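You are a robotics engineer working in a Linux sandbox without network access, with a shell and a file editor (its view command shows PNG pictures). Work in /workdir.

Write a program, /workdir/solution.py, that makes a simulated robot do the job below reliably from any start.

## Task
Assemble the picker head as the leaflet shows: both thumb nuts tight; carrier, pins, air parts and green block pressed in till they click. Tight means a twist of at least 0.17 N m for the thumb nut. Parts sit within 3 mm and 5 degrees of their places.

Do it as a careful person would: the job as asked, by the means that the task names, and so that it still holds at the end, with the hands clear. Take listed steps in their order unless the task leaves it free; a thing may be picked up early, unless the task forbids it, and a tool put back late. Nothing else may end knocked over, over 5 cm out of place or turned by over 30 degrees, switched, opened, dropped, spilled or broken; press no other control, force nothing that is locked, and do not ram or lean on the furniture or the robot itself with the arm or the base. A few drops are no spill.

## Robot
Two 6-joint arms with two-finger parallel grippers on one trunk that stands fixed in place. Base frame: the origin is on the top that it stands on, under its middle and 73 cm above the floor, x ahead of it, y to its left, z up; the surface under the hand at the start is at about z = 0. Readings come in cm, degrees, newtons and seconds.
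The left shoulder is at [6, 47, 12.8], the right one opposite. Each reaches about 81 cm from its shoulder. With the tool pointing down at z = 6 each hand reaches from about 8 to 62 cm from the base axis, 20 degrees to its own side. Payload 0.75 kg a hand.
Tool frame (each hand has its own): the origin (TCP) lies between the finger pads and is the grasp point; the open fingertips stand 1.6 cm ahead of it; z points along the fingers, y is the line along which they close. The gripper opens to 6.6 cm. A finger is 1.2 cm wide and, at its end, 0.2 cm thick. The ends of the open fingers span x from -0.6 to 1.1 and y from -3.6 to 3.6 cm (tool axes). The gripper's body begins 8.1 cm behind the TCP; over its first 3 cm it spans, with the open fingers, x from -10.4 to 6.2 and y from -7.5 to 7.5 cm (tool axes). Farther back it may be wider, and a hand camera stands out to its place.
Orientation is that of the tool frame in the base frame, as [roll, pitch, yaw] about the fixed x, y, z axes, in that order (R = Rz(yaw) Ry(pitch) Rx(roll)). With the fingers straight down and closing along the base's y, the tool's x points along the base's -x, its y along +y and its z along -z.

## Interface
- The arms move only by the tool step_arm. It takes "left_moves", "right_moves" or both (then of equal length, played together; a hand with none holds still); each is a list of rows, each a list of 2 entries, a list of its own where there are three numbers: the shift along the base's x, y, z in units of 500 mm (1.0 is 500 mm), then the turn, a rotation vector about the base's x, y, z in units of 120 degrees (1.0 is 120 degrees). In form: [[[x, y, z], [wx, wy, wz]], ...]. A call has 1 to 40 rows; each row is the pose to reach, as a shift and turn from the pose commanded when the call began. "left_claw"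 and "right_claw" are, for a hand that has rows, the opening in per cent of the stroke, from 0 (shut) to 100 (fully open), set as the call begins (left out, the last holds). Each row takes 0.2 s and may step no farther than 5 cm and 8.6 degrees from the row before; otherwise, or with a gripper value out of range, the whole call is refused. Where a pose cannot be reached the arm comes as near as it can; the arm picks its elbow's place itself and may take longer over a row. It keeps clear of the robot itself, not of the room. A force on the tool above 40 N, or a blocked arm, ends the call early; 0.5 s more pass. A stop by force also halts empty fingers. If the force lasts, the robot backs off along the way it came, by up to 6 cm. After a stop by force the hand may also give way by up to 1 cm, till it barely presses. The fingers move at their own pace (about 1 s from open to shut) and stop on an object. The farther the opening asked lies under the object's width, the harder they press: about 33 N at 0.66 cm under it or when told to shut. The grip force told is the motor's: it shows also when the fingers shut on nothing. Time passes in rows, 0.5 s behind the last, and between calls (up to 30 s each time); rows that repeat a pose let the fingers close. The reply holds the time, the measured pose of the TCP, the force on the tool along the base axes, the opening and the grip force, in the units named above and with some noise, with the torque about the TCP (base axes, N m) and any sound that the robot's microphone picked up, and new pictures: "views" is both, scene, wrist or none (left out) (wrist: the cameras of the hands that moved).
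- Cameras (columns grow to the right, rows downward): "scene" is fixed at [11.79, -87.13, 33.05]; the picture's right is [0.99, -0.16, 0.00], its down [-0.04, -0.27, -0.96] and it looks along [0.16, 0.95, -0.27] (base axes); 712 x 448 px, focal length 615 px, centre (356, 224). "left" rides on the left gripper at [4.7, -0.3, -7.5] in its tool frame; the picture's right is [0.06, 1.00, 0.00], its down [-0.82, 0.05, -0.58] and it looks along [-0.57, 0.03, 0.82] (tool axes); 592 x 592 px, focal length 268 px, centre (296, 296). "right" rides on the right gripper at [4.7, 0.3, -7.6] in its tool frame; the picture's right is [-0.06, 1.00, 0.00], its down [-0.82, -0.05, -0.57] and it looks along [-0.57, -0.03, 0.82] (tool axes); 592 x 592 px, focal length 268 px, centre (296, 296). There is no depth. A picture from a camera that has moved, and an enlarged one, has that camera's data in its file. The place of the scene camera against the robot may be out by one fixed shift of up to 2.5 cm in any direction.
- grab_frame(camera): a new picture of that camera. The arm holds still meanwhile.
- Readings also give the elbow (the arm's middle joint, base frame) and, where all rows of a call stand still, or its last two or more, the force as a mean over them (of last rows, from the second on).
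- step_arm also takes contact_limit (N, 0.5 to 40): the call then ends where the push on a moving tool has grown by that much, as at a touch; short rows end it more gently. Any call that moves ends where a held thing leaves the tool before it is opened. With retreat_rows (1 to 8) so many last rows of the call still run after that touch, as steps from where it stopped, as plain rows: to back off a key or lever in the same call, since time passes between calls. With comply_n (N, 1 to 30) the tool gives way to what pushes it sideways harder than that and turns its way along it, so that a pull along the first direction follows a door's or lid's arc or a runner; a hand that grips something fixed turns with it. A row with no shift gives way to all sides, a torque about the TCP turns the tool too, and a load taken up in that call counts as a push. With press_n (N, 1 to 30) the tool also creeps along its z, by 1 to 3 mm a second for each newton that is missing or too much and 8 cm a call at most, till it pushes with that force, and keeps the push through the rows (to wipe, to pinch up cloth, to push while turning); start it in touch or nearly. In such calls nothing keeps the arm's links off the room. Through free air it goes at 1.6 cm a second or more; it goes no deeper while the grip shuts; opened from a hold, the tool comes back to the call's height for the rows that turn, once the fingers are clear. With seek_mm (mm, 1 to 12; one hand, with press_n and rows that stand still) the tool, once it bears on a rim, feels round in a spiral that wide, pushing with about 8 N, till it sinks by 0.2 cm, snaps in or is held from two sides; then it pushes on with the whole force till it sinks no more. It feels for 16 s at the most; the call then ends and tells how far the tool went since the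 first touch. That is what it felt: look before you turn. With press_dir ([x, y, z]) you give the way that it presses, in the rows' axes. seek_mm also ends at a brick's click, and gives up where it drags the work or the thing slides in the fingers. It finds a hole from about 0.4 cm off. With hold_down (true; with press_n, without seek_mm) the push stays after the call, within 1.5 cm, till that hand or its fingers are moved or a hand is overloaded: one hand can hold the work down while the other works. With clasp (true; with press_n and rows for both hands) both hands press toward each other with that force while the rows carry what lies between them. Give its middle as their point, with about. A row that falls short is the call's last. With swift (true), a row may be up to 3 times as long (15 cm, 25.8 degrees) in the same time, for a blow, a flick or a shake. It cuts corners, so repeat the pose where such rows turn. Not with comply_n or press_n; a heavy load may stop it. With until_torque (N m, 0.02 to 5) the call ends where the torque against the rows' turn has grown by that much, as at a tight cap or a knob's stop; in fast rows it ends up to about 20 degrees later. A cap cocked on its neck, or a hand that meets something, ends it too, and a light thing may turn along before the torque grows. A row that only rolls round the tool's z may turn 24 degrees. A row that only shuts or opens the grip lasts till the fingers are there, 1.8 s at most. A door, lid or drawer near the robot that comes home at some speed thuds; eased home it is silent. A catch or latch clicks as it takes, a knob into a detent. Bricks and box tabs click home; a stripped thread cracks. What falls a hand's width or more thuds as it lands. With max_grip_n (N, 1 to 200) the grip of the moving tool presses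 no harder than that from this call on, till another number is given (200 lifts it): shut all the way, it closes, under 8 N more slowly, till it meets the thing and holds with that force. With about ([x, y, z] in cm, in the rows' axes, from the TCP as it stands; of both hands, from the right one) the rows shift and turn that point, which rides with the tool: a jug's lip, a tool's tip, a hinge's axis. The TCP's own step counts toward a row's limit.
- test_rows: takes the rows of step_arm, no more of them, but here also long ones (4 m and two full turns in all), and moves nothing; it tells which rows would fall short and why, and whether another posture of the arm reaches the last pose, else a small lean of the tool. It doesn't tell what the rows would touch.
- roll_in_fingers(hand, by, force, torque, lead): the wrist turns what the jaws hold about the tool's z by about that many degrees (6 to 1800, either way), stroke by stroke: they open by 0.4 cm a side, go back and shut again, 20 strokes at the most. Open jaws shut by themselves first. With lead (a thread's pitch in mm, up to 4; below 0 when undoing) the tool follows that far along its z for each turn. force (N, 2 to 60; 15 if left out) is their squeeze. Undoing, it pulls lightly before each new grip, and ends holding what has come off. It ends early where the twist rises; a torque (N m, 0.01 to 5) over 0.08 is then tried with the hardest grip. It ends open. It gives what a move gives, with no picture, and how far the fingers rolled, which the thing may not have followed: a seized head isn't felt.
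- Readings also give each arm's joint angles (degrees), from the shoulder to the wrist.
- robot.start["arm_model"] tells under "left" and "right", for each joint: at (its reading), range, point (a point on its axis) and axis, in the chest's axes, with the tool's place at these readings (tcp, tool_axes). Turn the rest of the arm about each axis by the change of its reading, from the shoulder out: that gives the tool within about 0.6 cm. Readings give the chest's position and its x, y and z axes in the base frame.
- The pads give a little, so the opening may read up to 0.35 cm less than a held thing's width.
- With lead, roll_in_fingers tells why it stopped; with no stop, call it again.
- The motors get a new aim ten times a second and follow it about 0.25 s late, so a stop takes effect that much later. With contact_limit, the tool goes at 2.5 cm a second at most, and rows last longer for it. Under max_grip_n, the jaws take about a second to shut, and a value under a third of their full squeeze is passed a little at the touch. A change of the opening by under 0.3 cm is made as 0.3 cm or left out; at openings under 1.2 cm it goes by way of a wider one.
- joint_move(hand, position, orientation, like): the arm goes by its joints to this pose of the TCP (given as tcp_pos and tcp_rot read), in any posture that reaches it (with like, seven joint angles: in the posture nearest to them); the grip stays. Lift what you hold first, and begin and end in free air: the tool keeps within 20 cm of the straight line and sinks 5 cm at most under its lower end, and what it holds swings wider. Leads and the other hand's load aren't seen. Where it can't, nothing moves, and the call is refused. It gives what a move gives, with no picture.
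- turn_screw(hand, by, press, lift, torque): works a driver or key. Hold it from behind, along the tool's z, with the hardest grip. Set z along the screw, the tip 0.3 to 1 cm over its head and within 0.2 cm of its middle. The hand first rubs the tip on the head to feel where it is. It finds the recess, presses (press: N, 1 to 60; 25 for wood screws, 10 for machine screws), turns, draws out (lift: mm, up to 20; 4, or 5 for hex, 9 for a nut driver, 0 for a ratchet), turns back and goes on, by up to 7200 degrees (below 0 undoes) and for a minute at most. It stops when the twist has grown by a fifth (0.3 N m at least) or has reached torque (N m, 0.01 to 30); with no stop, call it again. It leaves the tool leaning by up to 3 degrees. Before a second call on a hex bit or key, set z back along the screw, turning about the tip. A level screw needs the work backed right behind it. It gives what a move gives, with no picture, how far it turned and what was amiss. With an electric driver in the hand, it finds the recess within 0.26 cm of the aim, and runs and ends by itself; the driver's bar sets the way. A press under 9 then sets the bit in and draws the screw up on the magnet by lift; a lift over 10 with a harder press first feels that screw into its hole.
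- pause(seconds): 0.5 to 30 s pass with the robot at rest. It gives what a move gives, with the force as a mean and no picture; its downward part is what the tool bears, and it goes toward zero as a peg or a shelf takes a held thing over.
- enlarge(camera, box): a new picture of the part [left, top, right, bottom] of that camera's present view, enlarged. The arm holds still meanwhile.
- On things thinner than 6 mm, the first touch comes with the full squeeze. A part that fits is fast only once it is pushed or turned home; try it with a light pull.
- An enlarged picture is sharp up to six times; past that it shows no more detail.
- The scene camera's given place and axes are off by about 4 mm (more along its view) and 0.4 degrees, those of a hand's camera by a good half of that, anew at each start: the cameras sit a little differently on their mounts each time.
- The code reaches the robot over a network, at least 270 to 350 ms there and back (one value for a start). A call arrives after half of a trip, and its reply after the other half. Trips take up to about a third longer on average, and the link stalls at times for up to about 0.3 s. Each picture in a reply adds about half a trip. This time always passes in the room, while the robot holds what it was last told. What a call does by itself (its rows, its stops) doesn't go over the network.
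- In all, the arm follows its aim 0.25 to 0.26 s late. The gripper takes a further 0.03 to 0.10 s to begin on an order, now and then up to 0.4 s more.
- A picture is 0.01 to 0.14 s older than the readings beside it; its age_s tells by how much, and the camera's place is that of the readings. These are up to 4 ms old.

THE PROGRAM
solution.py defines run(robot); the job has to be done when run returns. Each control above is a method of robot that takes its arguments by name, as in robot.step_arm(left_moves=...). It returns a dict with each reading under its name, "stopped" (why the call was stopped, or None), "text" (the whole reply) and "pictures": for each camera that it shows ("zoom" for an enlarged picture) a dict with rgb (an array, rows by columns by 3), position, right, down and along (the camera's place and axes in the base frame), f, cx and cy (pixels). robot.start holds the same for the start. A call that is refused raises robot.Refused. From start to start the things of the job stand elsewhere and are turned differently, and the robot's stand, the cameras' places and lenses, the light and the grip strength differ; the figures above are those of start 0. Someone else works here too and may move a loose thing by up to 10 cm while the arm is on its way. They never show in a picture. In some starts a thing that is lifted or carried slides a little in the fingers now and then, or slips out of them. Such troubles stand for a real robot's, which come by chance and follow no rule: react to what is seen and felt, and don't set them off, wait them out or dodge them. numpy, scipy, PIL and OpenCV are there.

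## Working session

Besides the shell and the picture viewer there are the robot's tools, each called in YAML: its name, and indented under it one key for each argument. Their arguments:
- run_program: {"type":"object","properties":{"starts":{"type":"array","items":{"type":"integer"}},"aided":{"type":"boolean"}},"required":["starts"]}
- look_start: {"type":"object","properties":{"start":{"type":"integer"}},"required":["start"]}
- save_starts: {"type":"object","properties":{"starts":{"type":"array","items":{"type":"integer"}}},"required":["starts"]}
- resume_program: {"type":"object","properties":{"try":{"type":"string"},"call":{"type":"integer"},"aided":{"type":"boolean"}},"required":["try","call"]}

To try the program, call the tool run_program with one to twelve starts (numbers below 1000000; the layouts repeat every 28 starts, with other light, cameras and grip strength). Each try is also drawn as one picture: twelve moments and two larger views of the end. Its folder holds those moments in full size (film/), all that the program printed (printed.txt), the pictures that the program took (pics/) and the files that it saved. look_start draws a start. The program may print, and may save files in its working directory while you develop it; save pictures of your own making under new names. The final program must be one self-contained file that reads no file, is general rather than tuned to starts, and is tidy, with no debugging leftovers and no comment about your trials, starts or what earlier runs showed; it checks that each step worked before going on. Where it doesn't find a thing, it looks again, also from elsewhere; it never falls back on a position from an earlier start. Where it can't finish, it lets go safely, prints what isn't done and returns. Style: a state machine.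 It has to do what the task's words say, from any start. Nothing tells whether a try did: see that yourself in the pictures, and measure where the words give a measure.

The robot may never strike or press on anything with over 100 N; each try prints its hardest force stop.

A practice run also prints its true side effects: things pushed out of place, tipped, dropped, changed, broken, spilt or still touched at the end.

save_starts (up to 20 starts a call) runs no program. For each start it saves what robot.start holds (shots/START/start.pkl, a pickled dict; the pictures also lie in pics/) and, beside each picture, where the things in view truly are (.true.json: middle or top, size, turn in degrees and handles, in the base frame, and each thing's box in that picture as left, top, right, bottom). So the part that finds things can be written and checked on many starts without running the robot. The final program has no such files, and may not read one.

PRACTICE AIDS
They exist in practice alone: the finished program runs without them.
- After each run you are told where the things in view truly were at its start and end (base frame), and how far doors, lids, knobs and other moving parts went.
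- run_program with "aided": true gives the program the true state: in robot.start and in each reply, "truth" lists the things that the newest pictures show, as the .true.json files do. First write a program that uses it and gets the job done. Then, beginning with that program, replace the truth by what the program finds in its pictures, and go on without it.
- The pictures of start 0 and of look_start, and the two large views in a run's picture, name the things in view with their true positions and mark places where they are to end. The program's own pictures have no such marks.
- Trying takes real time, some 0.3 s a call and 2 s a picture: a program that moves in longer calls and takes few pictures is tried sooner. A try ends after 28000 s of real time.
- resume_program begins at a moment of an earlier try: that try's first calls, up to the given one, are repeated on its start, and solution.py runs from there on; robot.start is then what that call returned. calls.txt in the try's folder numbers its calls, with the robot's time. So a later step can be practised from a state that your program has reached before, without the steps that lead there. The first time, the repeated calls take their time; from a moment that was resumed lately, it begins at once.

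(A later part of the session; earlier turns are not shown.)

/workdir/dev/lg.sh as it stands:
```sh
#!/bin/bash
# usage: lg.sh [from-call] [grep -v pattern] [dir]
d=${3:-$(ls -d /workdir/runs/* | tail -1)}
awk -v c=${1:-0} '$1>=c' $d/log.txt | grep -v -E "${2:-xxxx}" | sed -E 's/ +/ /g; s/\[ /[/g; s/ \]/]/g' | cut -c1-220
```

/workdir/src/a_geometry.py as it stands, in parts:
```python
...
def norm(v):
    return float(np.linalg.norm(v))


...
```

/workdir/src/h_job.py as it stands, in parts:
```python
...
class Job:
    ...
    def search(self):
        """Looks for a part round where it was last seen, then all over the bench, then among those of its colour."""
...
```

View /workdir/pics/a.png

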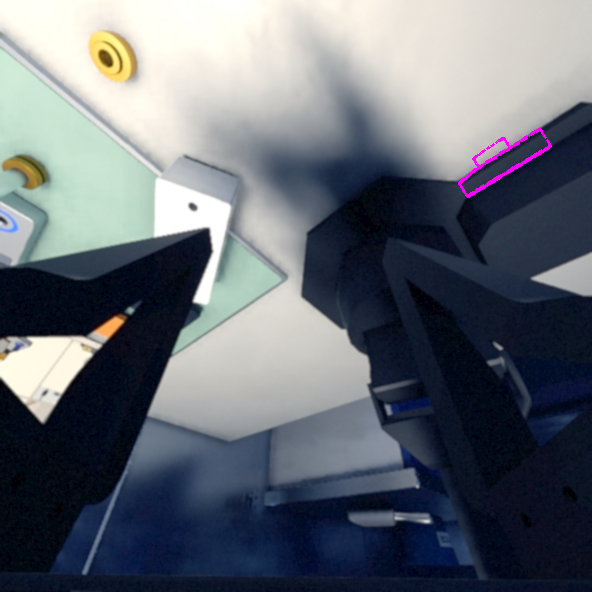

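```bash
cd /workdir; sh dev/lg.sh 222 'localise|slide' runs/051_start93 | cut -c1-190 | head -50; echo ======; sh dev/lg.sh 0 'localise|agree|found' runs/051_start90 | awk '$1<190' | cut -c1-200 | tail -n +8 | head -70
```

```text
 222 663s held 0.42 change [0.08 -0.01 -0.05 -0.52 2.23 -4.12] cpu 0.5
 222 663s miss [-0.06 -0.02 1.52 1.79 -0.28 -0.] TRUE-est [-0.04 1.12 0.91] tilt 85 yaw 11.0
 225 667s held 0.40 change [0.06 0. -0.03 0.51 1.73 4.82] cpu 0.5
 225 667s miss [-0.08 -0.01 1.75 1.49 0.19 -0.] TRUE-est [-0.02 1.01 0.78] tilt 83 yaw 14.0
 225 667s INSERT air silencer 
 227 673s PRESS air silencer 
 228 674s push 4 miss [-0.14 -0.48 -0.83 -1.06 0.39 0.] F [4. 7. 7.] TRUE-est [0.04 1.08 0.76] tilt 80 yaw 18.0
 231 676s held 0.42 change [-0. -0.01 -0.01 -0.05 0.36 -4.3] cpu 0.5
 231 676s miss [-0.15 -0.48 -0.86 -0.65 0.74 0.] TRUE-est [-0.05 1.08 0.79] tilt 82 yaw 16.0
 231 676s RELEASE air silencer 
 233 680s grip 1.90 -> 1.90 0.1
 234 683s VERIFY air silencer 
 236 683s seated 0.35 miss [-0.14 -0.03 -0.22 1.08 -0.79 0.] TRUE-est [-0.2 0.4 -0.2] tilt 93 yaw -3.0 cpu 0.4
 239 688s seated 0.32 miss [-0.12 -0.11 -0.19 2.44 -2.95 0.] TRUE-est [-0.2 0.4 -0.2] tilt 93 yaw -3.0 cpu 0.8
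 239 688s FAILED 8 'it is not in its seat' -> search
 239 688s SEARCH air silencer 
 241 693s agree air silencer 0.50
 241 693s agree air silencer 0.31
 241 693s agree air silencer 0.35
 241 693s agree air silencer 0.26
 241 693s sightings air silencer 0.50[-3.7 -7.4 3.3] 0.31[-4.1 -8.5 4.3] cpu 4
 250 723s agree air silencer 0.58
 250 723s agree air silencer 0.46
 250 723s agree air silencer 0.48
 250 723s agree air silencer 0.29
 250 723s sightings air silencer 0.58[-8.9 -34.1 1.7] 0.48[-3.8 -7.5 3.3] 0.46[-9.1 -35.7 0.7] cpu 3
 254 745s recognise air silencer [-9.37 -35.68 0.71] z[0.42 0.91 -0.03] x[-0.9 0.41 -0.16] TRUE-est [5.6 28.3 2.6] tilt 93 yaw -3.0 cpu 1.0
 254 745s agree air silencer 0.29
 254 745s recognise air silencer [-7.73 -35.16 0.68] z[-0.9 0.43 -0.03] x[-0.18 -0.31 0.93] TRUE-est [3.9 27.8 2.6] tilt 93 yaw -3.0 cpu 0.6
 254 745s agree air silencer 0.31
 283 818s agree air silencer 0.47
 283 818s agree air silencer 0.39
 283 818s agree air silencer 0.46
 283 818s agree air silencer 0.36
 283 818s sightings air silencer 0.47[-13.7 -40.1 0.7] 0.46[-5.4 -41.1 0.7] 0.39[-9.1 -35.8 0.7] 0.36[-4.9 -37.4 1.5] cpu 5
 284 842s agree air silencer 0.44
 284 842s agree air silencer 0.40
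 284 842s agree air silencer 0.47
 284 842s agree air silencer 0.47
 284 842s sightings air silencer 0.47[-14.6 -6.8 2.6] 0.47[-13.7 -40.1 0.7] 0.44[-20.9 9.3 1.8] 0.40[-9.1 7.4 2.6] cpu 8
 284 842s FAILED 13 Trouble('it is not to be found') -> give_up
 284 842s GIVE_UP air silencer 
 286 860s grip 6.60 -> 6.59 0.1
 286 860s FINISH air silencer 
 287 864s END 
======
 58 106s leaflet [22.7 -1.51 13.16]
 61 201s cpu 169.939271513
 64 234s recognise thumb nut [-3.3 -29.68 1.62] z[-0.01 0.02 1.] x[0.99 0.1 0.01] TRUE-est [-0. -0. -0.] tilt 0 yaw -166.0 cpu 0.6
 67 239s recognise air fitting [5.67 -14.14 1.52] z[-0.94 0.33 -0.02] x[-0.33 -0.94 -0.01] TRUE-est [0. 0. -0.] tilt 90 yaw -109.0 cpu 0.9
 67 239s CHOOSE 12:40
 67 239s STEADY air silencer 
 67 239s PLAN air silencer 
 67 239s leg air silencer right cost 7.0 final 0 pick [3.03 -25.99 2.7] z[0.36 -0.45 -0.82] x[-0.51 0.64 -0.57] open 2.1 place [-10.14 -11.84 2.71] z[-0.39 0.47 -0.79] x[0.51 -0.61 -0.61] cpu 0.8
 67 239s APPROACH air silencer 
 70 247s recognise air silencer [2.88 -25.82 1.55] z[0.62 -0.78 -0.04] x[0.79 0.62 -0.01] TRUE-est [0. 0. -0.1] tilt 92 yaw 38.0 cpu 1.5
 70 247s PLAN air silencer 
 70 247s leg air silencer right cost 6.8 final 0 pick [2.81 -26.23 2.7] z[0.26 0.09 -0.96] x[0.59 -0.8 0.08] open 2.1 place [-10.14 -11.83 2.71] z[-0.08 0.1 -0.99] x[-0.64 0.76 0.13] cpu 0.7
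 70 247s APPROACH air silencer 
 73 259s recognise air silencer [2.87 -25.78 1.61] z[0.62 -0.78 -0.05] x[0.78 0.62 -0.01] TRUE-est [0. -0. -0.1] tilt 92 yaw 38.0 cpu 1.1
 73 259s PLAN air silencer 
 73 259s leg air silencer right cost 6.5 final 0 pick [2.79 -26.18 2.76] z[0.25 0.09 -0.96] x[0.59 -0.8 0.08] open 2.1 place [-10.14 -11.83 2.71] z[-0.08 0.1 -0.99] x[-0.64 0.76 0.13] cpu 0.7
 73 259s GRASP air silencer 
 74 264s grip 2.10 -> 2.18 0.0
 75 266s slide r [2.79 -26.18 4.76] err [-0.02 -0. -0.04 0. 0.12 0.02] F [2. 2. -1.] 
 76 268s slide r [2.79 -26.18 3.46] err [-0.06 -0.09 -0.05 -0.31 0.24 0.08] F [-2. -2. -2.] 
 77 270s slide r [2.79 -26.18 2.76] err [0.09 0.08 0.67 0.33 -0.52 -0.06] F [-6. -6. 10.] 
 78 272s slide r [2.74 -26.23 2.51] err [0.15 0.12 0.91 0.71 -0.73 -0.24] F [-5. -3. 11.] 
 79 274s slide r [2.68 -26.27 2.51] err [0.18 0.15 0.91 0.93 -1.07 -0.22] F [-2. -4. 7.] 
 80 276s grip 0.00 -> 0.00 24.2
 80 276s FAILED 1 Trouble('the fingers missed it') -> recover
 80 276s RECOVER air silencer 
 82 278s grip 0.80 -> 0.80 0.1
 83 281s slide r [3.1 -25.92 9.39] err [0.25 0.21 0.58 0.78 -0.82 -0.24] F [2. 2. -0.] 
 83 281s SEARCH air silencer 
 85 284s sightings air silencer 0.79[3.2 -25.5 1.5] 0.43[-4.7 -38.1 1.8] 0.42[-4.8 -39.4 0.7] 0.38[-6.5 -36.5 0.7] cpu 2
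 88 292s recognise air silencer [3.19 -25.5 1.53] z[0.53 -0.85 -0.04] x[-0.4 -0.29 0.87] TRUE-est [0. 0. -0.] tilt 92 yaw 32.0 cpu 0.9
 88 292s recognise code reader [1.5 -25.54 3.4] z[0.82 -0. -0.58] x[0.57 -0.16 0.81] TRUE-est [-17.8 0.2 -0.] tilt 0 yaw 46.0 cpu 1.8
 88 292s recognise insulating plate [4.38 -24.16 2.8] z[-0.08 0.01 1.] x[1. 0.01 0.08] TRUE-est [0.9 45.7 -0.8] tilt 0 yaw -90.0 cpu 0.7
 88 292s recognise thumb nut [3.84 -26.01 2.79] z[0.83 0.46 -0.33] x[-0.4 0.89 0.22] TRUE-est [-7.1 -3.7 -1.2] tilt 0 yaw -166.0 cpu 0.8
 88 292s recognise piston [4.37 -26.18 5.] z[0.16 -0.06 0.98] x[0.99 0.06 -0.16] TRUE-est [-16.2 25.3 -1.5] tilt 0 yaw 113.0 cpu 1.0
 88 292s STEADY air silencer 
 88 292s PLAN air silencer 
 88 292s leg air silencer right cost 8.9 final 0 pick [2.11 -23.77 2.73] z[0.12 -0.19 -0.97] x[0.51 -0.83 0.22] open 2.3 place [-8.66 -13.6 2.64] z[-0.17 0.2 -0.97] x[-0.62 0.74 0.26] cpu 1.1
 88 292s APPROACH air silencer 
 91 304s recognise air silencer [3.18 -25.5 1.52] z[0.52 -0.85 -0.05] x[-0.85 -0.53 0.01] TRUE-est [0. -0. -0.] tilt 92 yaw 32.0 cpu 0.9
 91 304s PLAN air silencer 
 91 304s leg air silencer right cost 8.7 final 0 pick [2.12 -23.77 2.74] z[0.11 -0.18 -0.98] x[0.51 -0.83 0.21] open 2.3 place [-8.66 -13.6 2.64] z[-0.17 0.2 -0.97] x[-0.62 0.74 0.26] cpu 1.0
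 91 304s GRASP air silencer 
 92 308s grip 2.29 -> 2.30 0.1
 93 311s slide r [2.12 -23.77 4.74] err [-0.21 -0.18 -0.3 -0.47 0.25 -0.17] F [-4. -5. -4.] 
 94 312s slide r [2.12 -23.77 4.74] err [0.05 0.15 0.09 0.2 -0.05 0.3] F [3. 4. 1.] 
 95 314s slide r [2.12 -23.77 4.74] err [-0.14 -0.12 -0.1 -0.24 0.27 -0.03] F [-3. -4. -4.] 
 96 316s slide r [2.12 -23.77 4.74] err [0.04 0.11 0.11 0.14 -0.17 -0.08] F [4. 3. 1.] 
 97 318s slide r [2.12 -23.77 3.44] err [0.11 -0.01 -0.04 0.05 0.06 0.03] F [6. 7. 0.] 
 98 320s slide r [2.12 -23.77 2.74] err [0.03 -0.05 -0.01 0.01 0.04 -0.32] F [-5. -6. -2.] 
 99 322s grip 0.00 -> 1.44 33.1
 99 322s FAILED 2 Trouble('the fingers missed it') -> recover
 99 322s RECOVER air silencer 
 101 324s grip 2.24 -> 2.24 0.1
 102 327s slide r [2.17 -23.78 8.27] err [-0.05 -0.11 -0.1 -0.22 0.09 0.14] F [-2. -3. -4.] 
 102 327s SEARCH air silencer 
 105 334s sightings air silencer 0.75[3.2 -25.5 1.5] 0.41[-7.9 -35.5 0.7] 0.39[-4.8 -38.8 0.7] 0.31[-4.7 -41. 0.8] cpu 3
 108 340s recognise air silencer [3.2 -25.44 1.54] z[0.54 -0.84 -0.03] x[0.44 0.25 0.86] TRUE-est [-0. -0.1 -0.] tilt 92 yaw 32.0 cpu 2.0
 108 340s recognise code reader [4.67 -25.13 3.46] z[-0.97 0.05 -0.22] x[-0.04 -1. -0.07] TRUE-est [-21. -0.2 -0.1] tilt 0 yaw 46.0 cpu 2.8
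 108 340s recognise insulating plate [3.41 -24.94 2.99] z[0.02 0.07 1.] x[0.94 0.33 -0.04] TRUE-est [1.9 46.4 -1.] tilt 0 yaw -90.0 cpu 1.2
 108 340s recognise thumb nut [3.51 -25.87 2.06] z[-0.87 -0.49 -0.01] x[0.46 -0.82 0.35] TRUE-est [-6.8 -3.8 -0.5] tilt 0 yaw -166.0 cpu 1.3
 108 340s recognise piston [4.84 -24.29 2.75] z[0.73 0.69 0.02] x[-0.69 0.72 0.05] TRUE-est [-16.6 23.4 0.7] tilt 0 yaw 113.0 cpu 1.9
 108 340s STEADY air silencer 
 108 340s PLAN air silencer 
 108 340s leg air silencer right cost 8.9 final 0 pick [2.45 -24.26 2.88] z[0.12 -0.19 -0.97] x[-0.52 0.82 -0.23] open 2.3 place [-9.07 -13.11 2.81] z[-0.17 0.2 -0.97] x[0.62 -0.74 -0.26] cpu 1.9
 108 340s APPROACH air silencer 
 111 362s recognise air silencer [3.19 -25.46 1.56] z[0.54 -0.84 -0.03] x[0.44 0.25 0.86] TRUE-est [0. -0. -0.1] tilt 92 yaw 32.0 cpu 1.9
 111 362s PLAN air silencer 
 111 362s leg air silencer right cost 8.7 final 0 pick [2.43 -24.29 2.9] z[0.12 -0.19 -0.97] x[-0.53 0.82 -0.23] open 2.3 place [-9.07 -13.11 2.81] z[-0.17 0.2 -0.97] x[0.62 -0.74 -0.26] cpu 1.9
 111 362s GRASP air silencer 
```

```bash
cd /workdir; sh dev/lg.sh 111 'localise|agree|found|recognise (code|insul|thumb|piston)|STEADY|PLAN|APPROACH|SEARCH|RECOVER|sightings' runs/051_start90 | awk '$1<235' | cut -c1-180 | grep -v "4\.[0-9]*\] err" | head -75; sed -n 1,184p src/g_plan.py
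```

```text
 111 362s recognise air silencer [3.19 -25.46 1.56] z[0.54 -0.84 -0.03] x[0.44 0.25 0.86] TRUE-est [0. -0. -0.1] tilt 92 yaw 32.0 cpu 1.9
 111 362s leg air silencer right cost 8.7 final 0 pick [2.43 -24.29 2.9] z[0.12 -0.19 -0.97] x[-0.53 0.82 -0.23] open 2.3 place [-9.07 -13.11 2.81] z[-0.17 0.2 -0.97] x[0.62 -0.74 
 111 362s GRASP air silencer 
 112 368s grip 2.29 -> 2.24 0.1
 114 373s slide r [2.43 -24.29 3.6] err [0.03 0.09 0.03 0.04 0.12 0.12] F [2. 1. -2.] 
 115 375s slide r [2.43 -24.29 2.9] err [0.01 -0.04 0.08 0.06 0. 0.08] F [-2. -3. -3.] 
 116 376s grip 0.00 -> 1.44 33.2
 116 376s FAILED 3 Trouble('the fingers missed it') -> recover
 118 379s grip 2.24 -> 2.24 0.1
 119 382s slide r [2.46 -24.35 8.5] err [-0.01 -0.08 -0.05 0.08 0.36 0.01] F [-1. -0. -2.] 
 124 396s recognise air silencer [3.22 -25.54 1.52] z[0.55 -0.83 -0.03] x[-0.4 -0.3 0.87] TRUE-est [-0. 0. -0.] tilt 92 yaw 33.0 cpu 1.8
 124 396s leg air silencer right cost 9.2 final 0 pick [2.63 -24.65 2.8] z[-0.02 0.03 -1.] x[-0.55 0.83 0.03] open 1.6 place [-9.29 -12.85 2.76] z[0. 0. -1.] x[0.64 -0.77 0.] cpu 2
 127 412s recognise air silencer [3.21 -25.54 1.53] z[0.55 -0.83 -0.05] x[-0.84 -0.55 0.] TRUE-est [-0. 0. -0.] tilt 92 yaw 33.0 cpu 2.2
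 127 412s leg air silencer right cost 9.1 final 0 pick [2.63 -24.67 2.83] z[-0.03 0.04 -1.] x[-0.55 0.83 0.05] open 1.6 place [-9.29 -12.85 2.76] z[0. 0. -1.] x[0.64 -0.77 0.] cpu 
 127 412s GRASP air silencer 
 128 419s grip 1.59 -> 1.63 0.1
 130 423s slide r [2.63 -24.67 3.53] err [0.07 0.01 0.05 -0. -0. 0.01] F [4. 4. 0.] 
 131 425s slide r [2.63 -24.67 2.83] err [0.01 -0.04 -0. 0.01 -0.11 -0.06] F [-1. -1. -3.] 
 132 427s grip 0.00 -> 1.15 33.3
 132 427s FAILED 4 Trouble('the fingers missed it') -> recover
 134 430s grip 1.95 -> 1.95 0.1
 135 433s slide r [2.65 -24.72 8.35] err [-0.02 -0.06 -0.02 -0.02 0.16 0.18] F [0. 1. -2.] 
 140 447s recognise air silencer [3.27 -25.65 1.51] z[0.42 -0.91 -0.03] x[0.91 0.42 -0.01] TRUE-est [0. 0.1 -0.] tilt 92 yaw 25.0 cpu 1.9
 140 447s leg air silencer right cost 9.5 final 0 pick [2.54 -24.08 2.81] z[0.2 -0.43 -0.88] x[-0.37 0.8 -0.47] open 2.3 place [-8.86 -13.36 2.76] z[-0.32 0.38 -0.87] x[0.56 -0.66 
 143 464s recognise air silencer [3.27 -25.67 1.53] z[0.42 -0.91 -0.03] x[0.91 0.42 -0.01] TRUE-est [0. 0.1 -0.] tilt 92 yaw 25.0 cpu 1.6
 143 464s leg air silencer right cost 9.3 final 0 pick [2.54 -24.09 2.84] z[0.2 -0.43 -0.88] x[-0.37 0.8 -0.47] open 2.3 place [-8.86 -13.36 2.76] z[-0.32 0.38 -0.87] x[0.56 -0.66 
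 143 464s GRASP air silencer 
 144 471s grip 2.29 -> 2.27 0.0
 146 476s slide r [2.54 -24.09 3.54] err [0.01 0.11 0.04 0.14 0.07 0.06] F [2. 2. -2.] 
 147 478s slide r [2.54 -24.09 2.84] err [-0.01 -0.05 0.01 -0.2 -0. 0.05] F [-1. -4. -2.] 
 148 479s grip 0.00 -> 1.44 33.6
 148 479s FAILED 5 Trouble('the fingers missed it') -> recover
 150 482s grip 2.24 -> 2.24 0.1
 151 485s slide r [2.47 -24.06 8.35] err [-0.04 -0.01 0.02 -0.04 0.15 -0.15] F [-1. -2. -2.] 
 157 500s recognise air silencer [3.24 -25.67 1.52] z[0.45 -0.89 -0.04] x[0.89 0.45 0.] TRUE-est [-0. -0. -0.] tilt 92 yaw 27.0 cpu 1.6
 157 500s leg air silencer right cost 9.3 final 0 pick [2.47 -24.13 2.84] z[-0.02 0.03 -1.] x[0.45 -0.89 -0.04] open 1.6 place [-8.86 -13.36 2.76] z[0. 0. -1.] x[-0.64 0.77 0.] cpu
 160 518s recognise air silencer [3.24 -25.67 1.52] z[0.45 -0.89 -0.03] x[0.89 0.45 -0.] TRUE-est [-0. -0. -0.] tilt 92 yaw 27.0 cpu 2.0
 160 518s leg air silencer right cost 9.1 final 0 pick [2.46 -24.13 2.83] z[-0.01 0.03 -1.] x[0.45 -0.89 -0.03] open 1.6 place [-8.86 -13.36 2.76] z[0. 0. -1.] x[-0.64 0.77 0.] cpu
 160 518s GRASP air silencer 
 161 525s grip 1.59 -> 1.63 0.0
 163 530s slide r [2.46 -24.13 3.53] err [-0.08 -0.09 -0.05 -0.08 0.04 -0.26] F [-3. -2. -2.] 
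 164 532s slide r [2.46 -24.13 2.83] err [-0.03 -0.05 -0.06 0.04 -0.05 0.08] F [0. 1. -1.] 
 165 533s grip 0.00 -> 0.67 32.9
 166 536s slide r [2.45 -24.16 7.77] err [-0.02 -0.02 0.01 -0.05 -0.05 0.04] F [1. -0. -1.] TRUE-est [0.09 -0.1 -0.01] tilt 92 yaw 28.0
 166 536s CARRY air silencer 
 167 545s SET_DOWN air silencer 
 169 545s held 0.81 change [0.16 -0.02 -0.02 0.36 -1.62 -0.62] cpu 0.5
 169 545s miss [-6.45 -4.03 1.05 -69.86 -59.38 -0.] TRUE-est [0.05 -0.07 -0.02] tilt 91 yaw -140.0
 170 548s slide r [-8.74 -13.48 3.45] err [-0.09 -0.12 -0.29 -0.45 0.11 -0.3] F [-2. -5. -4.] TRUE-est [-0.01 0.03 -0.01] tilt 89 yaw -140.0
 171 550s slide r [-8.74 -13.48 2.6] err [-0.03 0.02 0.1 0.07 0.09 0.25] F [-1. -2. -0.] TRUE-est [0.03 -0.02 -0.07] tilt 89 yaw -139.0
 172 552s slide r [-8.74 -13.48 2.6] err [0.02 0.03 0.09 0.12 0.02 -0.06] F [1. 4. 1.] TRUE-est [-0.02 -0.03 -0.06] tilt 89 yaw -139.0
 174 555s grip 1.47 -> 1.47 0.1
 175 558s slide r [-8.7 -13.42 8.23] err [-0.04 0.05 0.27 0.45 -0.02 0.09] F [-0. -3. 0.] 
 175 558s leg air silencer right cost 2.6 final 1 pick [-11.14 -10.61 2.29] z[0.43 -0.5 -0.76] x[0.49 -0.57 0.65] open 2.8 place [-3.6 -8.53 5.25] z[0. 0.75 -0.66] x[0. -0.66 -0.75
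 178 565s recognise air silencer [-10.03 -11.93 1.55] z[-0.65 0.76 -0.06] x[-0.41 -0.29 0.86] TRUE-est [0. 0. -0.1] tilt 92 yaw -139.0 cpu 1.0
 178 565s leg air silencer right cost 2.8 final 1 pick [-11.19 -10.58 2.24] z[0.43 -0.5 -0.75] x[0.49 -0.57 0.66] open 2.8 place [-3.6 -8.58 5.21] z[0. 0.79 -0.62] x[0. -0.62 -0.79
 178 565s GRASP air silencer 
 179 568s grip 2.80 -> 2.75 0.0
 181 573s slide r [-11.19 -10.58 2.94] err [0.03 -0.02 -0.06 -0.34 0.04 -0.1] F [0. 8. -1.] 
 182 575s slide r [-11.19 -10.58 2.24] err [-0.02 -0.03 0.04 -0.05 -0.04 0.05] F [-0. 1. -0.] 
 183 576s grip 0.00 -> 1.15 33.2
 184 579s slide r [-11.2 -10.6 7.22] err [0.02 0.03 -0.1 0.08 -0.05 -0.05] F [1. 8. -1.] TRUE-est [0.02 0.01 -0.1] tilt 92 yaw -139.0
 184 579s CARRY air silencer 
 187 585s held 0.85 change [0.01 -0. -0.08 0.24 -0.14 0.13] cpu 0.5
 187 585s miss [-0.13 -0.28 3.51 -0.07 -0.18 -0.] TRUE-est [0.03 0.18 -0.08] tilt 0 yaw -180.0
 187 585s ALIGN air silencer 
 188 589s slide r [-3.6 -8.55 6.88] err [0.08 -0.02 0.04 0.01 -0.22 -0.45] F [-2. -1. -1.] TRUE-est [0.01 0.12 -0.13] tilt 0 yaw 180.0
 190 589s held 0.82 change [-0.01 -0. 0.05 -0.16 0.32 0.07] cpu 0.3
 190 589s miss [0.12 0.02 1.71 -0.26 -0.14 -0.] TRUE-est [-0.02 0.08 0.02] tilt 1 yaw 180.0
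 190 589s INSERT air silencer 
 191 592s slide r [-3.61 -8.61 6.45] err [0.06 -0.05 0.02 -0.17 -0.11 -0.21] F [-0. -2. -1.] TRUE-est [-0.06 0.05 -0.06] tilt 1 yaw 180.0
 192 594s slide r [-3.61 -8.61 5.6] err [-0.02 -0.08 0.02 -0.1 -0.22 0.14] F [-3. -4. 7.] TRUE-est [0.01 0.09 -0.01] tilt 1 yaw -180.0
 192 594s PRESS air silencer 
 193 596s push 4 miss [-0.01 -0.08 0.22 -0.12 -0.03 -0.] F [2. 2. 7.] TRUE-est [0.01 0.08 -0.09] tilt 1 yaw 180.0
 194 597s push 8 miss [0.03 -0.03 0.2 0.17 -0.16 -0.] F [2. 1. 13.] TRUE-est [-0.03 0.03 -0.07] tilt 1 yaw 180.0

# ----------------------------------------------------------------------------
# Planning: paths, viewpoints, and the grips that take a part to its place.
# ----------------------------------------------------------------------------

HOVER, BACK_OFF = 5.5, 4.5
SIGHT, TO_FINGERTIPS = unit((-0.16, 0, 0.99)), unit((-0.47, 0, 0.88))


def strain(q):
    """How awkward joint angles are: small in the middle of their range, infinite where there are none."""
    q = np.degrees(q)
    excess = np.stack([(55 - q[..., 2]) / 15, (28 - q[..., 4]) / 12, (q[..., 4] - 110) / 7, (q[..., 1] - 58) / 6,
                       (np.abs(q[..., 3]) - 110) / 30, (np.abs(q[..., 5]) - 150) / 12, (q[..., 2] - 155) / 10])
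    return np.nan_to_num((np.maximum(excess, 0) ** 2).sum(0), nan=np.inf)


def tool_down(yaw, tilt=0.0):
    """The tool's axes; a positive tilt, about the closing direction, takes the camera's side down."""
    return turn(EZ, yaw) @ np.diag([-1.0, 1, -1]) @ turn(EY, -tilt)


def joint_path(arm, stops):
    path = []
    for a, b in zip(stops, stops[1:]):
        count = math.ceil(max(np.abs(b - a).max() / 0.11, norm((arm.tool(a) - arm.tool(b))[:3, 3]) / 3.5, 1e-3))
        path += [a + (b - a) * (k + 1) / count for k in range(count)]
    return path


def raised(arm, tool, height):
    """Joint angles with the tool at this height at least, drawn toward the shoulder where the arm is too short."""
    inward = unit((arm.base() - tool)[:3, 3] * (1, 1, 0))
    for pull in range(20):
        q = arm.posture(shifted(tool, EZ * max(height - tool[2, 3], 0) + inward * pull))
        if q is not None and (q[2] > 0.55 or not pull):
            return [q]
    return []


def waypoints(arm, goal):
    """Joint angles that a path may go by: its two ends first, then postures over and beside them."""
    points = [arm.q, goal, arm.posture(arm.stand @ pose((28, 16 * arm.side, 22), tool_down(-60 * arm.side)))]
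    for tool in (arm.tool(), arm.tool(goal)):
        for height in (9.5, 12, 15, 18, 22, 26):
            points += raised(arm, tool, height) if height > tool[2, 3] else []
        for shift in ((8, 0, 0), (16, 0, 0), (8, 10 * arm.side, 0), (0, 12 * arm.side, 0), (-8, 0, 0)):
            points += raised(arm, shifted(tool, shift), 16)
    return np.array(points)


def clear_path(world, arm, goal, held=None, in_hand=None):
    """Joint angles from here to goal along which the hand, and the part that it holds, touch nothing; or None.

    Away from its ends the path stays high enough to pass over parts that are not where they were seen.
    """
    ends = [arm.tool()[:2, 3], arm.tool(goal)[:2, 3]]
    lowest = np.vstack([FINGERTIP, apply(in_hand, held.kind.points)]) if held else FINGERTIP[None]

    def room(q):
        tool = arm.tool(q)
        points = apply(tool, lowest)
        if points[:, 2].min() < min(7, 3 * min(norm(tool[:2, 3] - end) for end in ends)):
            return -np.inf
        least = world.hand_room(tool, arm.opening, [held])
        return min(least, world.room(points, 0.8, [held])) if held else least

    @functools.lru_cache(maxsize=None)
    def is_clear(a, b):
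        steps = [stops[a]] + joint_path(arm, stops[[a, b]])
        halves = [(u + v) / 2 for u, v in zip(steps, steps[1:])]
        return all(room(q) >= enough for q in steps[:0:-3] + halves + steps[1:])

    enough, stops = min(1.5, room(arm.q) - 0.15, room(goal) - 0.15), waypoints(arm, goal)
    lengths = 0.05 + np.linalg.norm((stops[:, None] - stops) * (1, 1, 1, 0.4, 0.4, 0.3), axis=2)
    while True:
        route, before = [1], dijkstra(lengths, indices=0, return_predecessors=True)[1]
        while route[0] > 0:
            route.insert(0, before[route[0]])
        if route[0] < 0:
            return None
        blocked = next(((a, b) for a, b in zip(route, route[1:]) if not is_clear(a, b)), None)
        if blocked is None:
            return joint_path(arm, stops[route])
        lengths[blocked] = np.inf


def viewpoints(world, arms, point, distance, avoid=(), slant=15):
    """Arms and tool poses from which the camera sees a point, best first.

    The line of sight leans about slant degrees from upright, and away from the directions in avoid.
    """
    axes = np.array([tool_down(yaw, tilt) for yaw in range(0, 360, 15) for tilt in range(-50, 41, 10)])
    options = []
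    for arm in arms:
        tools = np.tile(np.eye(4), (len(axes), 1, 1))
        tools[:, :3, :3], tools[:, :3, 3] = axes, point - axes @ (arm.mount()[:3, 3] + distance * SIGHT)
        q, sight = arm.postures(tools), axes @ SIGHT
        costs = strain(q) + 0.25 * np.nan_to_num(np.abs(q - arm.q).max(1))
        costs += ((np.degrees(np.arccos(-sight[:, 2])) - slant) / 25) ** 2
        for direction in avoid:
            costs += 2 * ramp(sight @ direction, 0.8, 0.98)
        options += [(cost, arm, tool) for cost, tool in zip(costs, tools) if cost < 8]
    for _, arm, tool in sorted(options, key=lambda option: option[0]):
        eye = apply(tool, arm.mount()[:3, 3])
        blockers = world.bench.solids + list(world.furniture.values())
        blockers += [s for s in world.solids() if norm(s.centre - point) > 2.5]
        if (tool[2, 3] > 7 and world.hand_room(tool, STROKE) > 1.5
                and not any(s.hides((point + 0.3 * EZ)[None], eye, 0.1)[0] for s in blockers if s.gap(point) > 0.3)):
            yield arm, tool


@functools.lru_cache(maxsize=None)
def grips_of(kind):
    """The tool's poses in a part's frame that hold it, one of each set of twins; their widths; which are makeshifts."""
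    found = []
    for index, (closing, width, height, reach) in enumerate([*kind.holds, *kind.makeshifts]):
        makeshift = index >= len(kind.holds)
        angles = (0, 4, 8, *np.arange(15, 181, 7.5), 38, 41, 49, 52)
        if makeshift:
            angles = range(0, 1 if closing[2] and not kind.fold else 180, 15)
        for angle in angles:
            ahead = turn(closing, angle) @ (EX if closing[2] else -EZ)
            for y in (closing, -closing):
                axes = np.array([cross(y, ahead), y, ahead]).T
                tip = FINGERTIP * (kind is not NUT, 1, 1)
                grip = pose(EZ * (height - kind.height / 2) + reach * ahead - axes @ tip, axes)
                points = apply(grip, hand_points(width)[0])
                if min(s.gap(points).min() for s in kind.shape.solids) > -0.13:
                    found.append((grip, width, makeshift))
    return [np.array(column) for column in zip(*found)]


def screw_stroke(arm, seat):
    """The tool's poses, 6 degrees apart, along the longest clockwise stroke that the arm can give a nut at its seat."""
    best = (-np.inf, None)
    _, _, height, reach = NUT.holds[0]
    for tilt in (0, -5, 5, -9, 9, -13, 13):
        axes = tool_down(0, tilt)
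        grip = pose(EZ * (height - NUT.height / 2) + axes @ EZ * (reach - FINGERTIP[2]), axes)
        tools = np.array([seat @ pose(r=turn(EZ, -yaw)) @ grip for yaw in range(0, 540, 6)])
        q = arm.postures(lifted(tools, 0.7))
        good = (strain(q[1:]) < 2) & (np.abs(np.diff(q, axis=0)).max(1) < 0.2)
        for first in range(60):
            count = int(np.cumprod(good[first:first + 27]).sum())
            merit = count - 0.3 * abs(tilt) - np.nan_to_num(abs(q[first + count // 2, 5]))
            if count >= 10 and merit > best[0]:
                best = merit, tools[first:first + count + 1]
    if best[1] is None:
        raise Trouble("the arm cannot turn it")
    return best[1]


def steadying_grip(world, arm, host):
    """The tool's pose that holds the carrier by two sides, lying low and coming from the arm's own side."""
    options = []
    for yaw in range(0, 360, 90):
        for lean in (82, 74, 66):
            axes = tool_down(yaw, -lean)
            tip = host.pose[:3, 3] + 0.4 * EZ - 0.3 * unit(axes[:, 2] * (1, 1, 0))
            tool = pose(tip - axes @ FINGERTIP, axes)
            cost = strain(arm.postures([tool, tool @ pose(-BACK_OFF * EZ)])).sum() + arm.side * axes[1, 2] - lean / 50
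            if world.hand_room(tool, 5.6, [host]) > 0:
                options.append((cost, tool))
    cost, tool = min(options, key=lambda option: option[0], default=(np.inf, None))
    if cost > 8:
        raise Trouble("the carrier cannot be steadied")
    return tool


def upright_pose(world, part, tip, opening, travel):
    """An arm and an upright pose of its tool, with the fingertips at a point on a part and room to travel down."""
    axes = [tool_down(yaw, tilt) for yaw in range(0, 360, 15) for tilt in (-16, -8, 0, 8, 16)]
    tools = np.array([pose(tip - r @ FINGERTIP, r) for r in axes])
    options = []
    for arm in world.free_arms():
        costs = strain(arm.postures(tools)) + strain(arm.postures(lifted(tools, 3))) + 30 * (1 + tools[:, 2, 2])
        options += [(cost, arm, tool) for cost, tool in zip(costs, tools) if cost < 10]
    for _, arm, tool in sorted(options, key=lambda option: option[0]):
        if world.hand_room(lifted(tool, -travel), opening, [part]) > 0:
            return arm, tool
    raise Trouble("the fingers have no room on it")
```

```bash
cd /workdir; cat > /tmp/hs.py <<'EOF'
import glob,re,collections,numpy as np
S=collections.defaultdict(list)
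for f in sorted(glob.glob('/workdir/runs/0[45][0-9]_*/log.txt')):
    if int(f.split('/')[-2][:3])<45: continue
    kind=None; state=None; q=None; seq=[]
    for l in open(f):
        m=re.match(r'\s*(\d+)\s+\d+s ([A-Z_]+) (.*?)\s*$',l)
        if m and m.group(2) not in('FAILED',):
            state,kind=m.group(2),m.group(3)
            if state=='CARRY': seq=[]
            if state=='INSERT' and seq: S[kind].append((max(s[0] for s in seq),seq[-1][0],seq[-1][1],f.split('/')[-2],m.group(1)))
            continue
        m=re.search(r'held ([\d.]+)',l)
        if m: q=float(m.group(1))
        m=re.search(r'miss .*TRUE-est \[(.*?)\]',l)
        if m and q is not None and state in('CARRY','ALIGN'):
            seq.append((q,np.linalg.norm([float(x) for x in m.group(1).split()]))); q=None
for k,v in S.items():
    v.sort(); print(k,len(v),'median %.2f'%np.median([x[0] for x in v]),' '.join('%.2f/%.2f(e%.1f %s:%s)'%(a,b,e,r[:3]+r[9:],c) for a,b,e,r,c in v[:4]),'| big err:',' '.join('%.2f/%.2f(e%.1f %s:%s)'%(a,b,e,r[:3]+r[9:],c) for a,b,e,r,c in v if e>0.45))
EOF
python /tmp/hs.py; grep -n "LEVELS\|RACK_TOP\|FINGERTIP =" src/c_models.py src/d_arm.py | head; grep -n "def column" -A5 src/*.py; grep -n "def box" -A4 src/a_geometry.py; grep -n "find_parts\|agreement\|examined\|lay_down\|Sightings" dev/dbg.py
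```

```text
air silencer 36 median 0.85 0.43/0.40(e1.3 05193:225) 0.48/0.48(e0.1 04636:97) 0.74/0.74(e0.1 0453:96) 0.80/0.77(e0.1 04641:94) | big err: 0.43/0.40(e1.3 05193:225)
air fitting 33 median 0.81 0.74/0.70(e0.1 0459:157) 0.74/0.74(e0.1 04514:152) 0.75/0.75(e0.1 05198:183) 0.76/0.76(e0.1 04511:107) | big err: 
green block 34 median 0.66 0.58/0.58(e0.0 04516:163) 0.58/0.58(e0.1 05199:157) 0.59/0.55(e0.2 04641:194) 0.61/0.58(e0.1 04632:166) | big err: 
code reader 33 median 0.85 0.74/0.67(e0.1 05198:287) 0.79/0.75(e0.1 04630:218) 0.81/0.80(e0.1 0459:260) 0.81/0.81(e0.1 04641:240) | big err: 
insulating plate 33 median 0.81 0.71/0.71(e0.1 04632:261) 0.72/0.72(e0.1 05188:244) 0.72/0.72(e0.1 05059:272) 0.73/0.70(e0.1 0459:286) | big err: 
cylinder block 37 median 0.77 0.74/0.74(e0.0 0459:317) 0.75/0.75(e0.1 0457:303) 0.75/0.75(e0.1 05059:305) 0.76/0.74(e0.0 0453:260) | big err: 
spring 33 median 0.75 0.59/0.59(e0.1 0459:352) 0.60/0.57(e0.1 04636:276) 0.61/0.61(e0.1 05198:399) 0.62/0.62(e0.0 05059:338) | big err: 
piston 33 median 0.76 0.69/0.68(e0.1 05066:402) 0.69/0.69(e0.1 05065:409) 0.70/0.70(e0.1 04632:363) 0.70/0.70(e0.1 05199:308) | big err: 
end plate 40 median 0.80 0.75/0.75(e0.1 0453:347) 0.76/0.75(e0.1 04644:388) 0.76/0.76(e0.1 04515:362) 0.76/0.76(e0.1 05199:337) | big err: 
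thumb nut 66 median 0.82 0.69/0.69(e0.3 04630:837) 0.69/0.69(e0.3 05059:536) 0.72/0.71(e0.3 0453:488) 0.72/0.72(e0.1 051101:472) | big err: 
pin carrier 33 median 0.87 0.82/0.81(e0.1 05066:707) 0.84/0.84(e0.0 04516:738) 0.84/0.84(e0.1 04644:655) 0.85/0.82(e0.1 051101:719) | big err: 
pin 135 median 0.83 0.70/0.67(e0.2 04930:1080) 0.74/0.74(e0.1 05198:818) 0.75/0.75(e0.1 051101:860) 0.76/0.74(e0.0 05058:802) | big err: 
src/c_models.py:13:RACK_TOP, SPACER_TOP = 2.17, 1.6
src/c_models.py:18:LEVELS = [(*at, 4.0, 12.0, SPACER_TOP) for at in SPACERS] + [
src/c_models.py:19:    (6.0, -21.5, 2.6, 12.4, RACK_TOP), (-2.0, -21.5, 4.0, 13.15, RACK_TOP), (0, 0, 11.14, 19.92, FLANGE_TOP),
src/c_models.py:21:FINGERTIP = np.array([0.33, 0.0, 1.6])
src/c_models.py:55:def column(x, y, radius, height):
src/c_models.py-56-    return Solid.around([(x + u, y + v, z) for u, v in circle(radius, 12) for z in (0, height)])
src/c_models.py-57-
src/c_models.py-58-
src/c_models.py-59-def air_part_foot(hex_top, hex_colour):
src/c_models.py-60-    s = Shape(0.08).lathe([(0, 0.27), (0.13, 0.395), (0.92, 0.395)], sides=24, colour=WARM, creases=[0])
148:    def box(x, y, z):
149-        return Solid.around([(a, b, c) for a in x for b in y for c in z])
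150-
151-    def moved(self, t):
152-        normals = self.normals @ t[:3, :3].T
55:_fp=find_parts
56:def find_parts(*a):
123:wrap(globals(),'agreement',lambda r,dt,w,p,v: say('    agree %s %.2f'%(p.kind.name,r)))
124:wrap(Sightings,'best',lambda r,dt,s,n: n>3 and s.kind is not NUT and say('  sightings',s.kind.name,' '.join('%.2f%s'%(s,p.pose[:3,3].round(1)) for s,p in r),'cpu %.0f'%dt))
125:wrap(globals(),'find_parts',lambda r,dt,w,*a: [say('  found',p.kind.name,'?' if p in r else '',desc(p.pose)) for p in w.parts]+[say('cpu',dt)])
```

```bash
cd /workdir; cat > /tmp/ls.py <<'EOF'
import glob,re,collections,numpy as np
S=collections.defaultdict(list)
for f in sorted(glob.glob('/workdir/runs/0[45][0-9]_*/log.txt')):
    if int(f.split('/')[-2][:3])<45: continue
    kind=None; state=None; last=None
    for l in open(f):
        m=re.match(r'\s*(\d+)\s+\d+s ([A-Z_]+) (.*?)\s*$',l)
        if m and m.group(2) not in('FAILED',):
            state,kind=m.group(2),m.group(3); last=None; zs=[]; continue
        m=re.search(r'slide . \[(.*?)\] err \[(.*?)\]',l)
        if m: 
            z=float(m.group(1).split()[2]); e=float(m.group(2).split()[2]); last=z+e; zs.append(z)
        if ' grip ' in l and state in('SET_DOWN','LAY_ASIDE') and last is not None:
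            S[kind].append((last-(zs[0]-0.8),f.split('/')[-2],l.split()[0],state)); last=None
for k,v in S.items():
    v.sort(reverse=True); print(k,len(v),' '.join('%.2f(%s:%s %s)'%(a,r[:3]+r[9:],c,s[0]) for a,r,c,s in v[:5]))
EOF
python /tmp/ls.py; sed -n 50,62p dev/dbg.py; sed -n 208,341p src/g_plan.py; head -20 src/a_geometry.py
```

```text
code reader 32 0.09(0457:229 S) 0.04(05067:170 S) 0.04(05191:210 S) 0.04(05063:204 S) 0.03(04517:242 S)
air silencer 26 2.07(05193:132 S) 0.16(05198:90 S) 0.16(04514:90 S) 0.15(0457:81 S) 0.14(05066:94 S)
air fitting 18 0.06(051101:136 S) 0.04(04633:123 S) 0.04(04629:136 S) 0.04(04517:151 S) 0.03(05188:114 S)
green block 18 0.06(0457:180 S) 0.05(04512:194 S) 0.05(05198:215 S) 0.04(04514:182 S) 0.04(04513:308 S)
thumb nut 14 0.10(05065:728 S) 0.09(05065:634 S) 0.06(05065:681 S) 0.03(0459:558 L) 0.01(05066:586 S)
end plate 2 0.17(04644:370 S) 0.04(051101:405 S)
    gc.collect()
    for o in gc.get_objects():
        if type(o) is View: o._maps.clear()
    try: ctypes.CDLL(None).malloc_trim(0)
    except Exception: pass
_fp=find_parts
def find_parts(*a):
    trim()
    with slot(): return _fp(*a)
CLASSES={c.__name__:c for c in list(globals().values()) if isinstance(c,type) and c.__module__==View.__module__}
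def _make(name): return CLASSES[name].__new__(CLASSES[name])
class Pk(pickle.Pickler):
    def persistent_id(s,o):

class Leg:
    """One carry: the tool's poses where an arm takes a part and leaves it, and the part's pose there."""

    def __init__(self, part, arm, pick, opening, width, place, end, final, cost):
        self.part, self.arm, self.pick, self.opening, self.width = part, arm, pick, opening, width
        self.place, self.end, self.final, self.cost = place, end, final, cost


class Planner:
    """Finds the cheapest chain of carries from where a part lies to its seat, setting it down on the way if need be.

    A station is a pose of the part: 0 is where it lies, 1 its seat, the others are free spots. An option is a grip by
    one arm at one station; options with the same key hold the part alike. Room is checked only for chosen options.
    """

    def __init__(self, world, part, seat, set_down_cost, banned, holder=None):
        self.world, self.part, self.seat, self.banned = world, part, seat, banned
        self.set_down_cost = set_down_cost
        self.grips, self.widths, self.makeshift = grips_of(part.kind)
        self.stations, self.tools = [], np.zeros((0, 4, 4))
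        self.station, self.key, self.cost = np.zeros(0, int), np.zeros(0, int), np.zeros(0)
        self.openings = {}
        if holder:
            self._add_held(holder)
        else:
            self._add([rolled(part.kind, part.pose, cross(EZ, part.pose[:3, 2]))], HOVER, 42)
        self._add([lifted(seat.pose, seat.drop)], seat.entry - seat.drop + 1.0, 6)
        at_seat = self.tools[self.station == 1]
        costs = (np.degrees(np.arccos(np.clip(-at_seat[:, 2, 2], -1, 1))) / seat.tilt) ** 2
        if part.kind.height > 1.3 * part.kind.radius:
            costs += 1.5 * ramp(-at_seat[:, 2, :3] @ TO_FINGERTIPS, 0.9, 0.97)
        self.cost[self.station == 1] += costs

    def _add_held(self, arm):
        """Makes the grip that an arm has on the part the only option at the first station."""
        tool = arm.tool()
        t = rolled(self.part.kind, self.part.pose, tool[:3, 1])
        self.stations, self.tools, self.openings = [t], tool[None], {0: STROKE}
        self.station, self.cost = np.array([0]), np.array([0.0])
        self.key = np.array([2 * len(self.grips) + self.world.arms.index(arm)])
        self.grips, self.widths = np.r_[self.grips, [inv(t) @ tool]], np.r_[self.widths, arm.opening + 0.1]
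        self.makeshift = np.r_[self.makeshift, False]

    def _add(self, poses, hover, skew_limit):
        """Adds stations that differ from the first one by a shift and a turn about the upright."""
        tools = poses[0] @ self.part.kind.twins()[:, None] @ self.grips
        grips = np.broadcast_to(np.arange(len(self.grips)), tools.shape[:2])
        usable = (tools[..., 2, 2] < -0.45) & (np.abs(tools[..., 2, 1]) < math.sin(math.radians(skew_limit)))
        tools, grips = tools[usable], grips[usable]
        points, wanted = hand_points(3.0)
        usable = (tools[:, 2, :3] @ points.T + tools[:, 2, 3:] - wanted).min(1) > -0.35
        tools, grips = tools[usable], grips[usable]
        costs = (np.arccos(np.clip(-tools[:, 2, 2], -1, 1)) / 1.0) ** 2 + (tools[:, 2, 1] / 0.35) ** 2
        costs += (9 if len(self.stations) == 1 else 2) * self.makeshift[grips]
        tools = (np.array(poses) @ inv(poses[0]))[:, None] @ tools
        stations = len(self.stations) + np.arange(len(poses))
        self.stations += poses
        for arm in self.world.free_arms():
            over = arm.postures(lifted(tools, hover))
            total = costs + (0.5 + 0.25 * self.part.kind.weight) * (strain(arm.postures(tools)) + strain(over))
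            if not stations[0]:
                total += 0.2 * np.minimum(np.nan_to_num(np.abs(over - arm.q).max(-1)), 1)
            rows, columns = np.nonzero(total < 9)
            self.tools = np.r_[self.tools, tools[rows, columns]]
            self.station = np.r_[self.station, stations[rows]]
            self.key = np.r_[self.key, 2 * grips[columns] + self.world.arms.index(arm)]
            self.cost = np.r_[self.cost, total[rows, columns]]

    def _add_spots(self):
        kind, spots = self.part.kind, free_spots(self.world, self.part)
        for up in kind.rests:
            axes = swing(up, EZ)
            height = -(kind.corners @ axes[2]).min()
            poses = [pose(spot + EZ * height, turn(EZ, yaw) @ axes) for spot in spots for yaw in kind.yaws(up, 20)]
            if poses:
                self._add(poses, HOVER, 6)

    def _check(self, option):
        """Adds to an option's cost what its lack of room is worth, and chooses how wide the fingers open there."""
        tool, station, arm = self.tools[option], self.station[option], self.world.arms[self.key[option] % 2]
        width, choices = self.widths[self.key[option] // 2], []
        for margin, cost in ((0.7, 0),) if station == 1 else ((1.5, 0), (0.8, 0.5)):
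            opening = min(width + margin, STROKE)
            room = self.world.hand_room(tool, opening, [self.part])
            choices.append((cost + (max(0.12 - room, 0) / 0.15) ** 2 if room > -0.5 else np.inf, opening))
        cost, self.openings[option] = min(choices)
        for hand, other in self.banned:
            cost += 2.5 * (hand == arm.hand and norm(twist_between(tool, other) * (0.5, 0.5, 0.5, 4, 4, 4)) < 1)
        self.cost[option] += cost

    def _cheapest(self):
        """The cost and the options of the cheapest chain."""
        def least(index, values, size):
            table = np.full(size, np.inf)
            np.minimum.at(table, index, values)
            return table

        taking = [np.where(self.station == 0, self.cost, np.inf)]
        leaving = []
        for _ in range(4 if len(self.stations) > 2 else 1):
            leaving.append(self.cost + least(self.key, taking[-1], 2 * len(self.grips))[self.key])
            lying = least(self.station, leaving[-1], len(self.stations))[self.station]
            taking.append(np.where(self.station > 1, lying + self.set_down_cost + self.cost, np.inf))
        totals = [np.where(self.station == 1, costs, np.inf).min(initial=np.inf) for costs in leaving]
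        chain, station = [], 1
        if np.isfinite(min(totals)):
            for leg in range(int(np.argmin(totals)), -1, -1):
                leave = np.where(self.station == station, leaving[leg], np.inf).argmin()
                take = np.where(self.key == self.key[leave], taking[leg], np.inf).argmin()
                chain, station = [take, leave] + chain, self.station[take]
        return min(totals), chain

    def _solve(self):
        while True:
            total, chain = self._cheapest()
            unchecked = [option for option in chain if option not in self.openings]
            if not unchecked:
                return total, chain
            for option in set(unchecked):
                self._check(option)

    def first_leg(self):
        """The first carry of the cheapest chain, or None."""
        total, chain = self._solve()
        if total > self.set_down_cost + 1:
            self._add_spots()
            total, chain = self._solve()
        if not chain:
            return None
        take, leave = chain[:2]
        return Leg(self.part, self.world.arms[self.key[take] % 2], self.tools[take], self.openings[take],
                   self.widths[self.key[take] // 2], self.tools[leave], self.stations[self.station[leave]],
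                   len(chain) == 2, total)
import copy
import functools
import itertools
import math
import re
import time

import cv2
import numpy as np
from scipy.linalg import block_diag
from scipy.sparse.csgraph import dijkstra
from scipy.spatial import ConvexHull
from scipy.spatial.transform import Rotation

EX, EY, EZ = np.eye(3)


# ----------------------------------------------------------------------------
# Geometry. Lengths are in cm and poses are 4 x 4 matrices.
# ----------------------------------------------------------------------------
```

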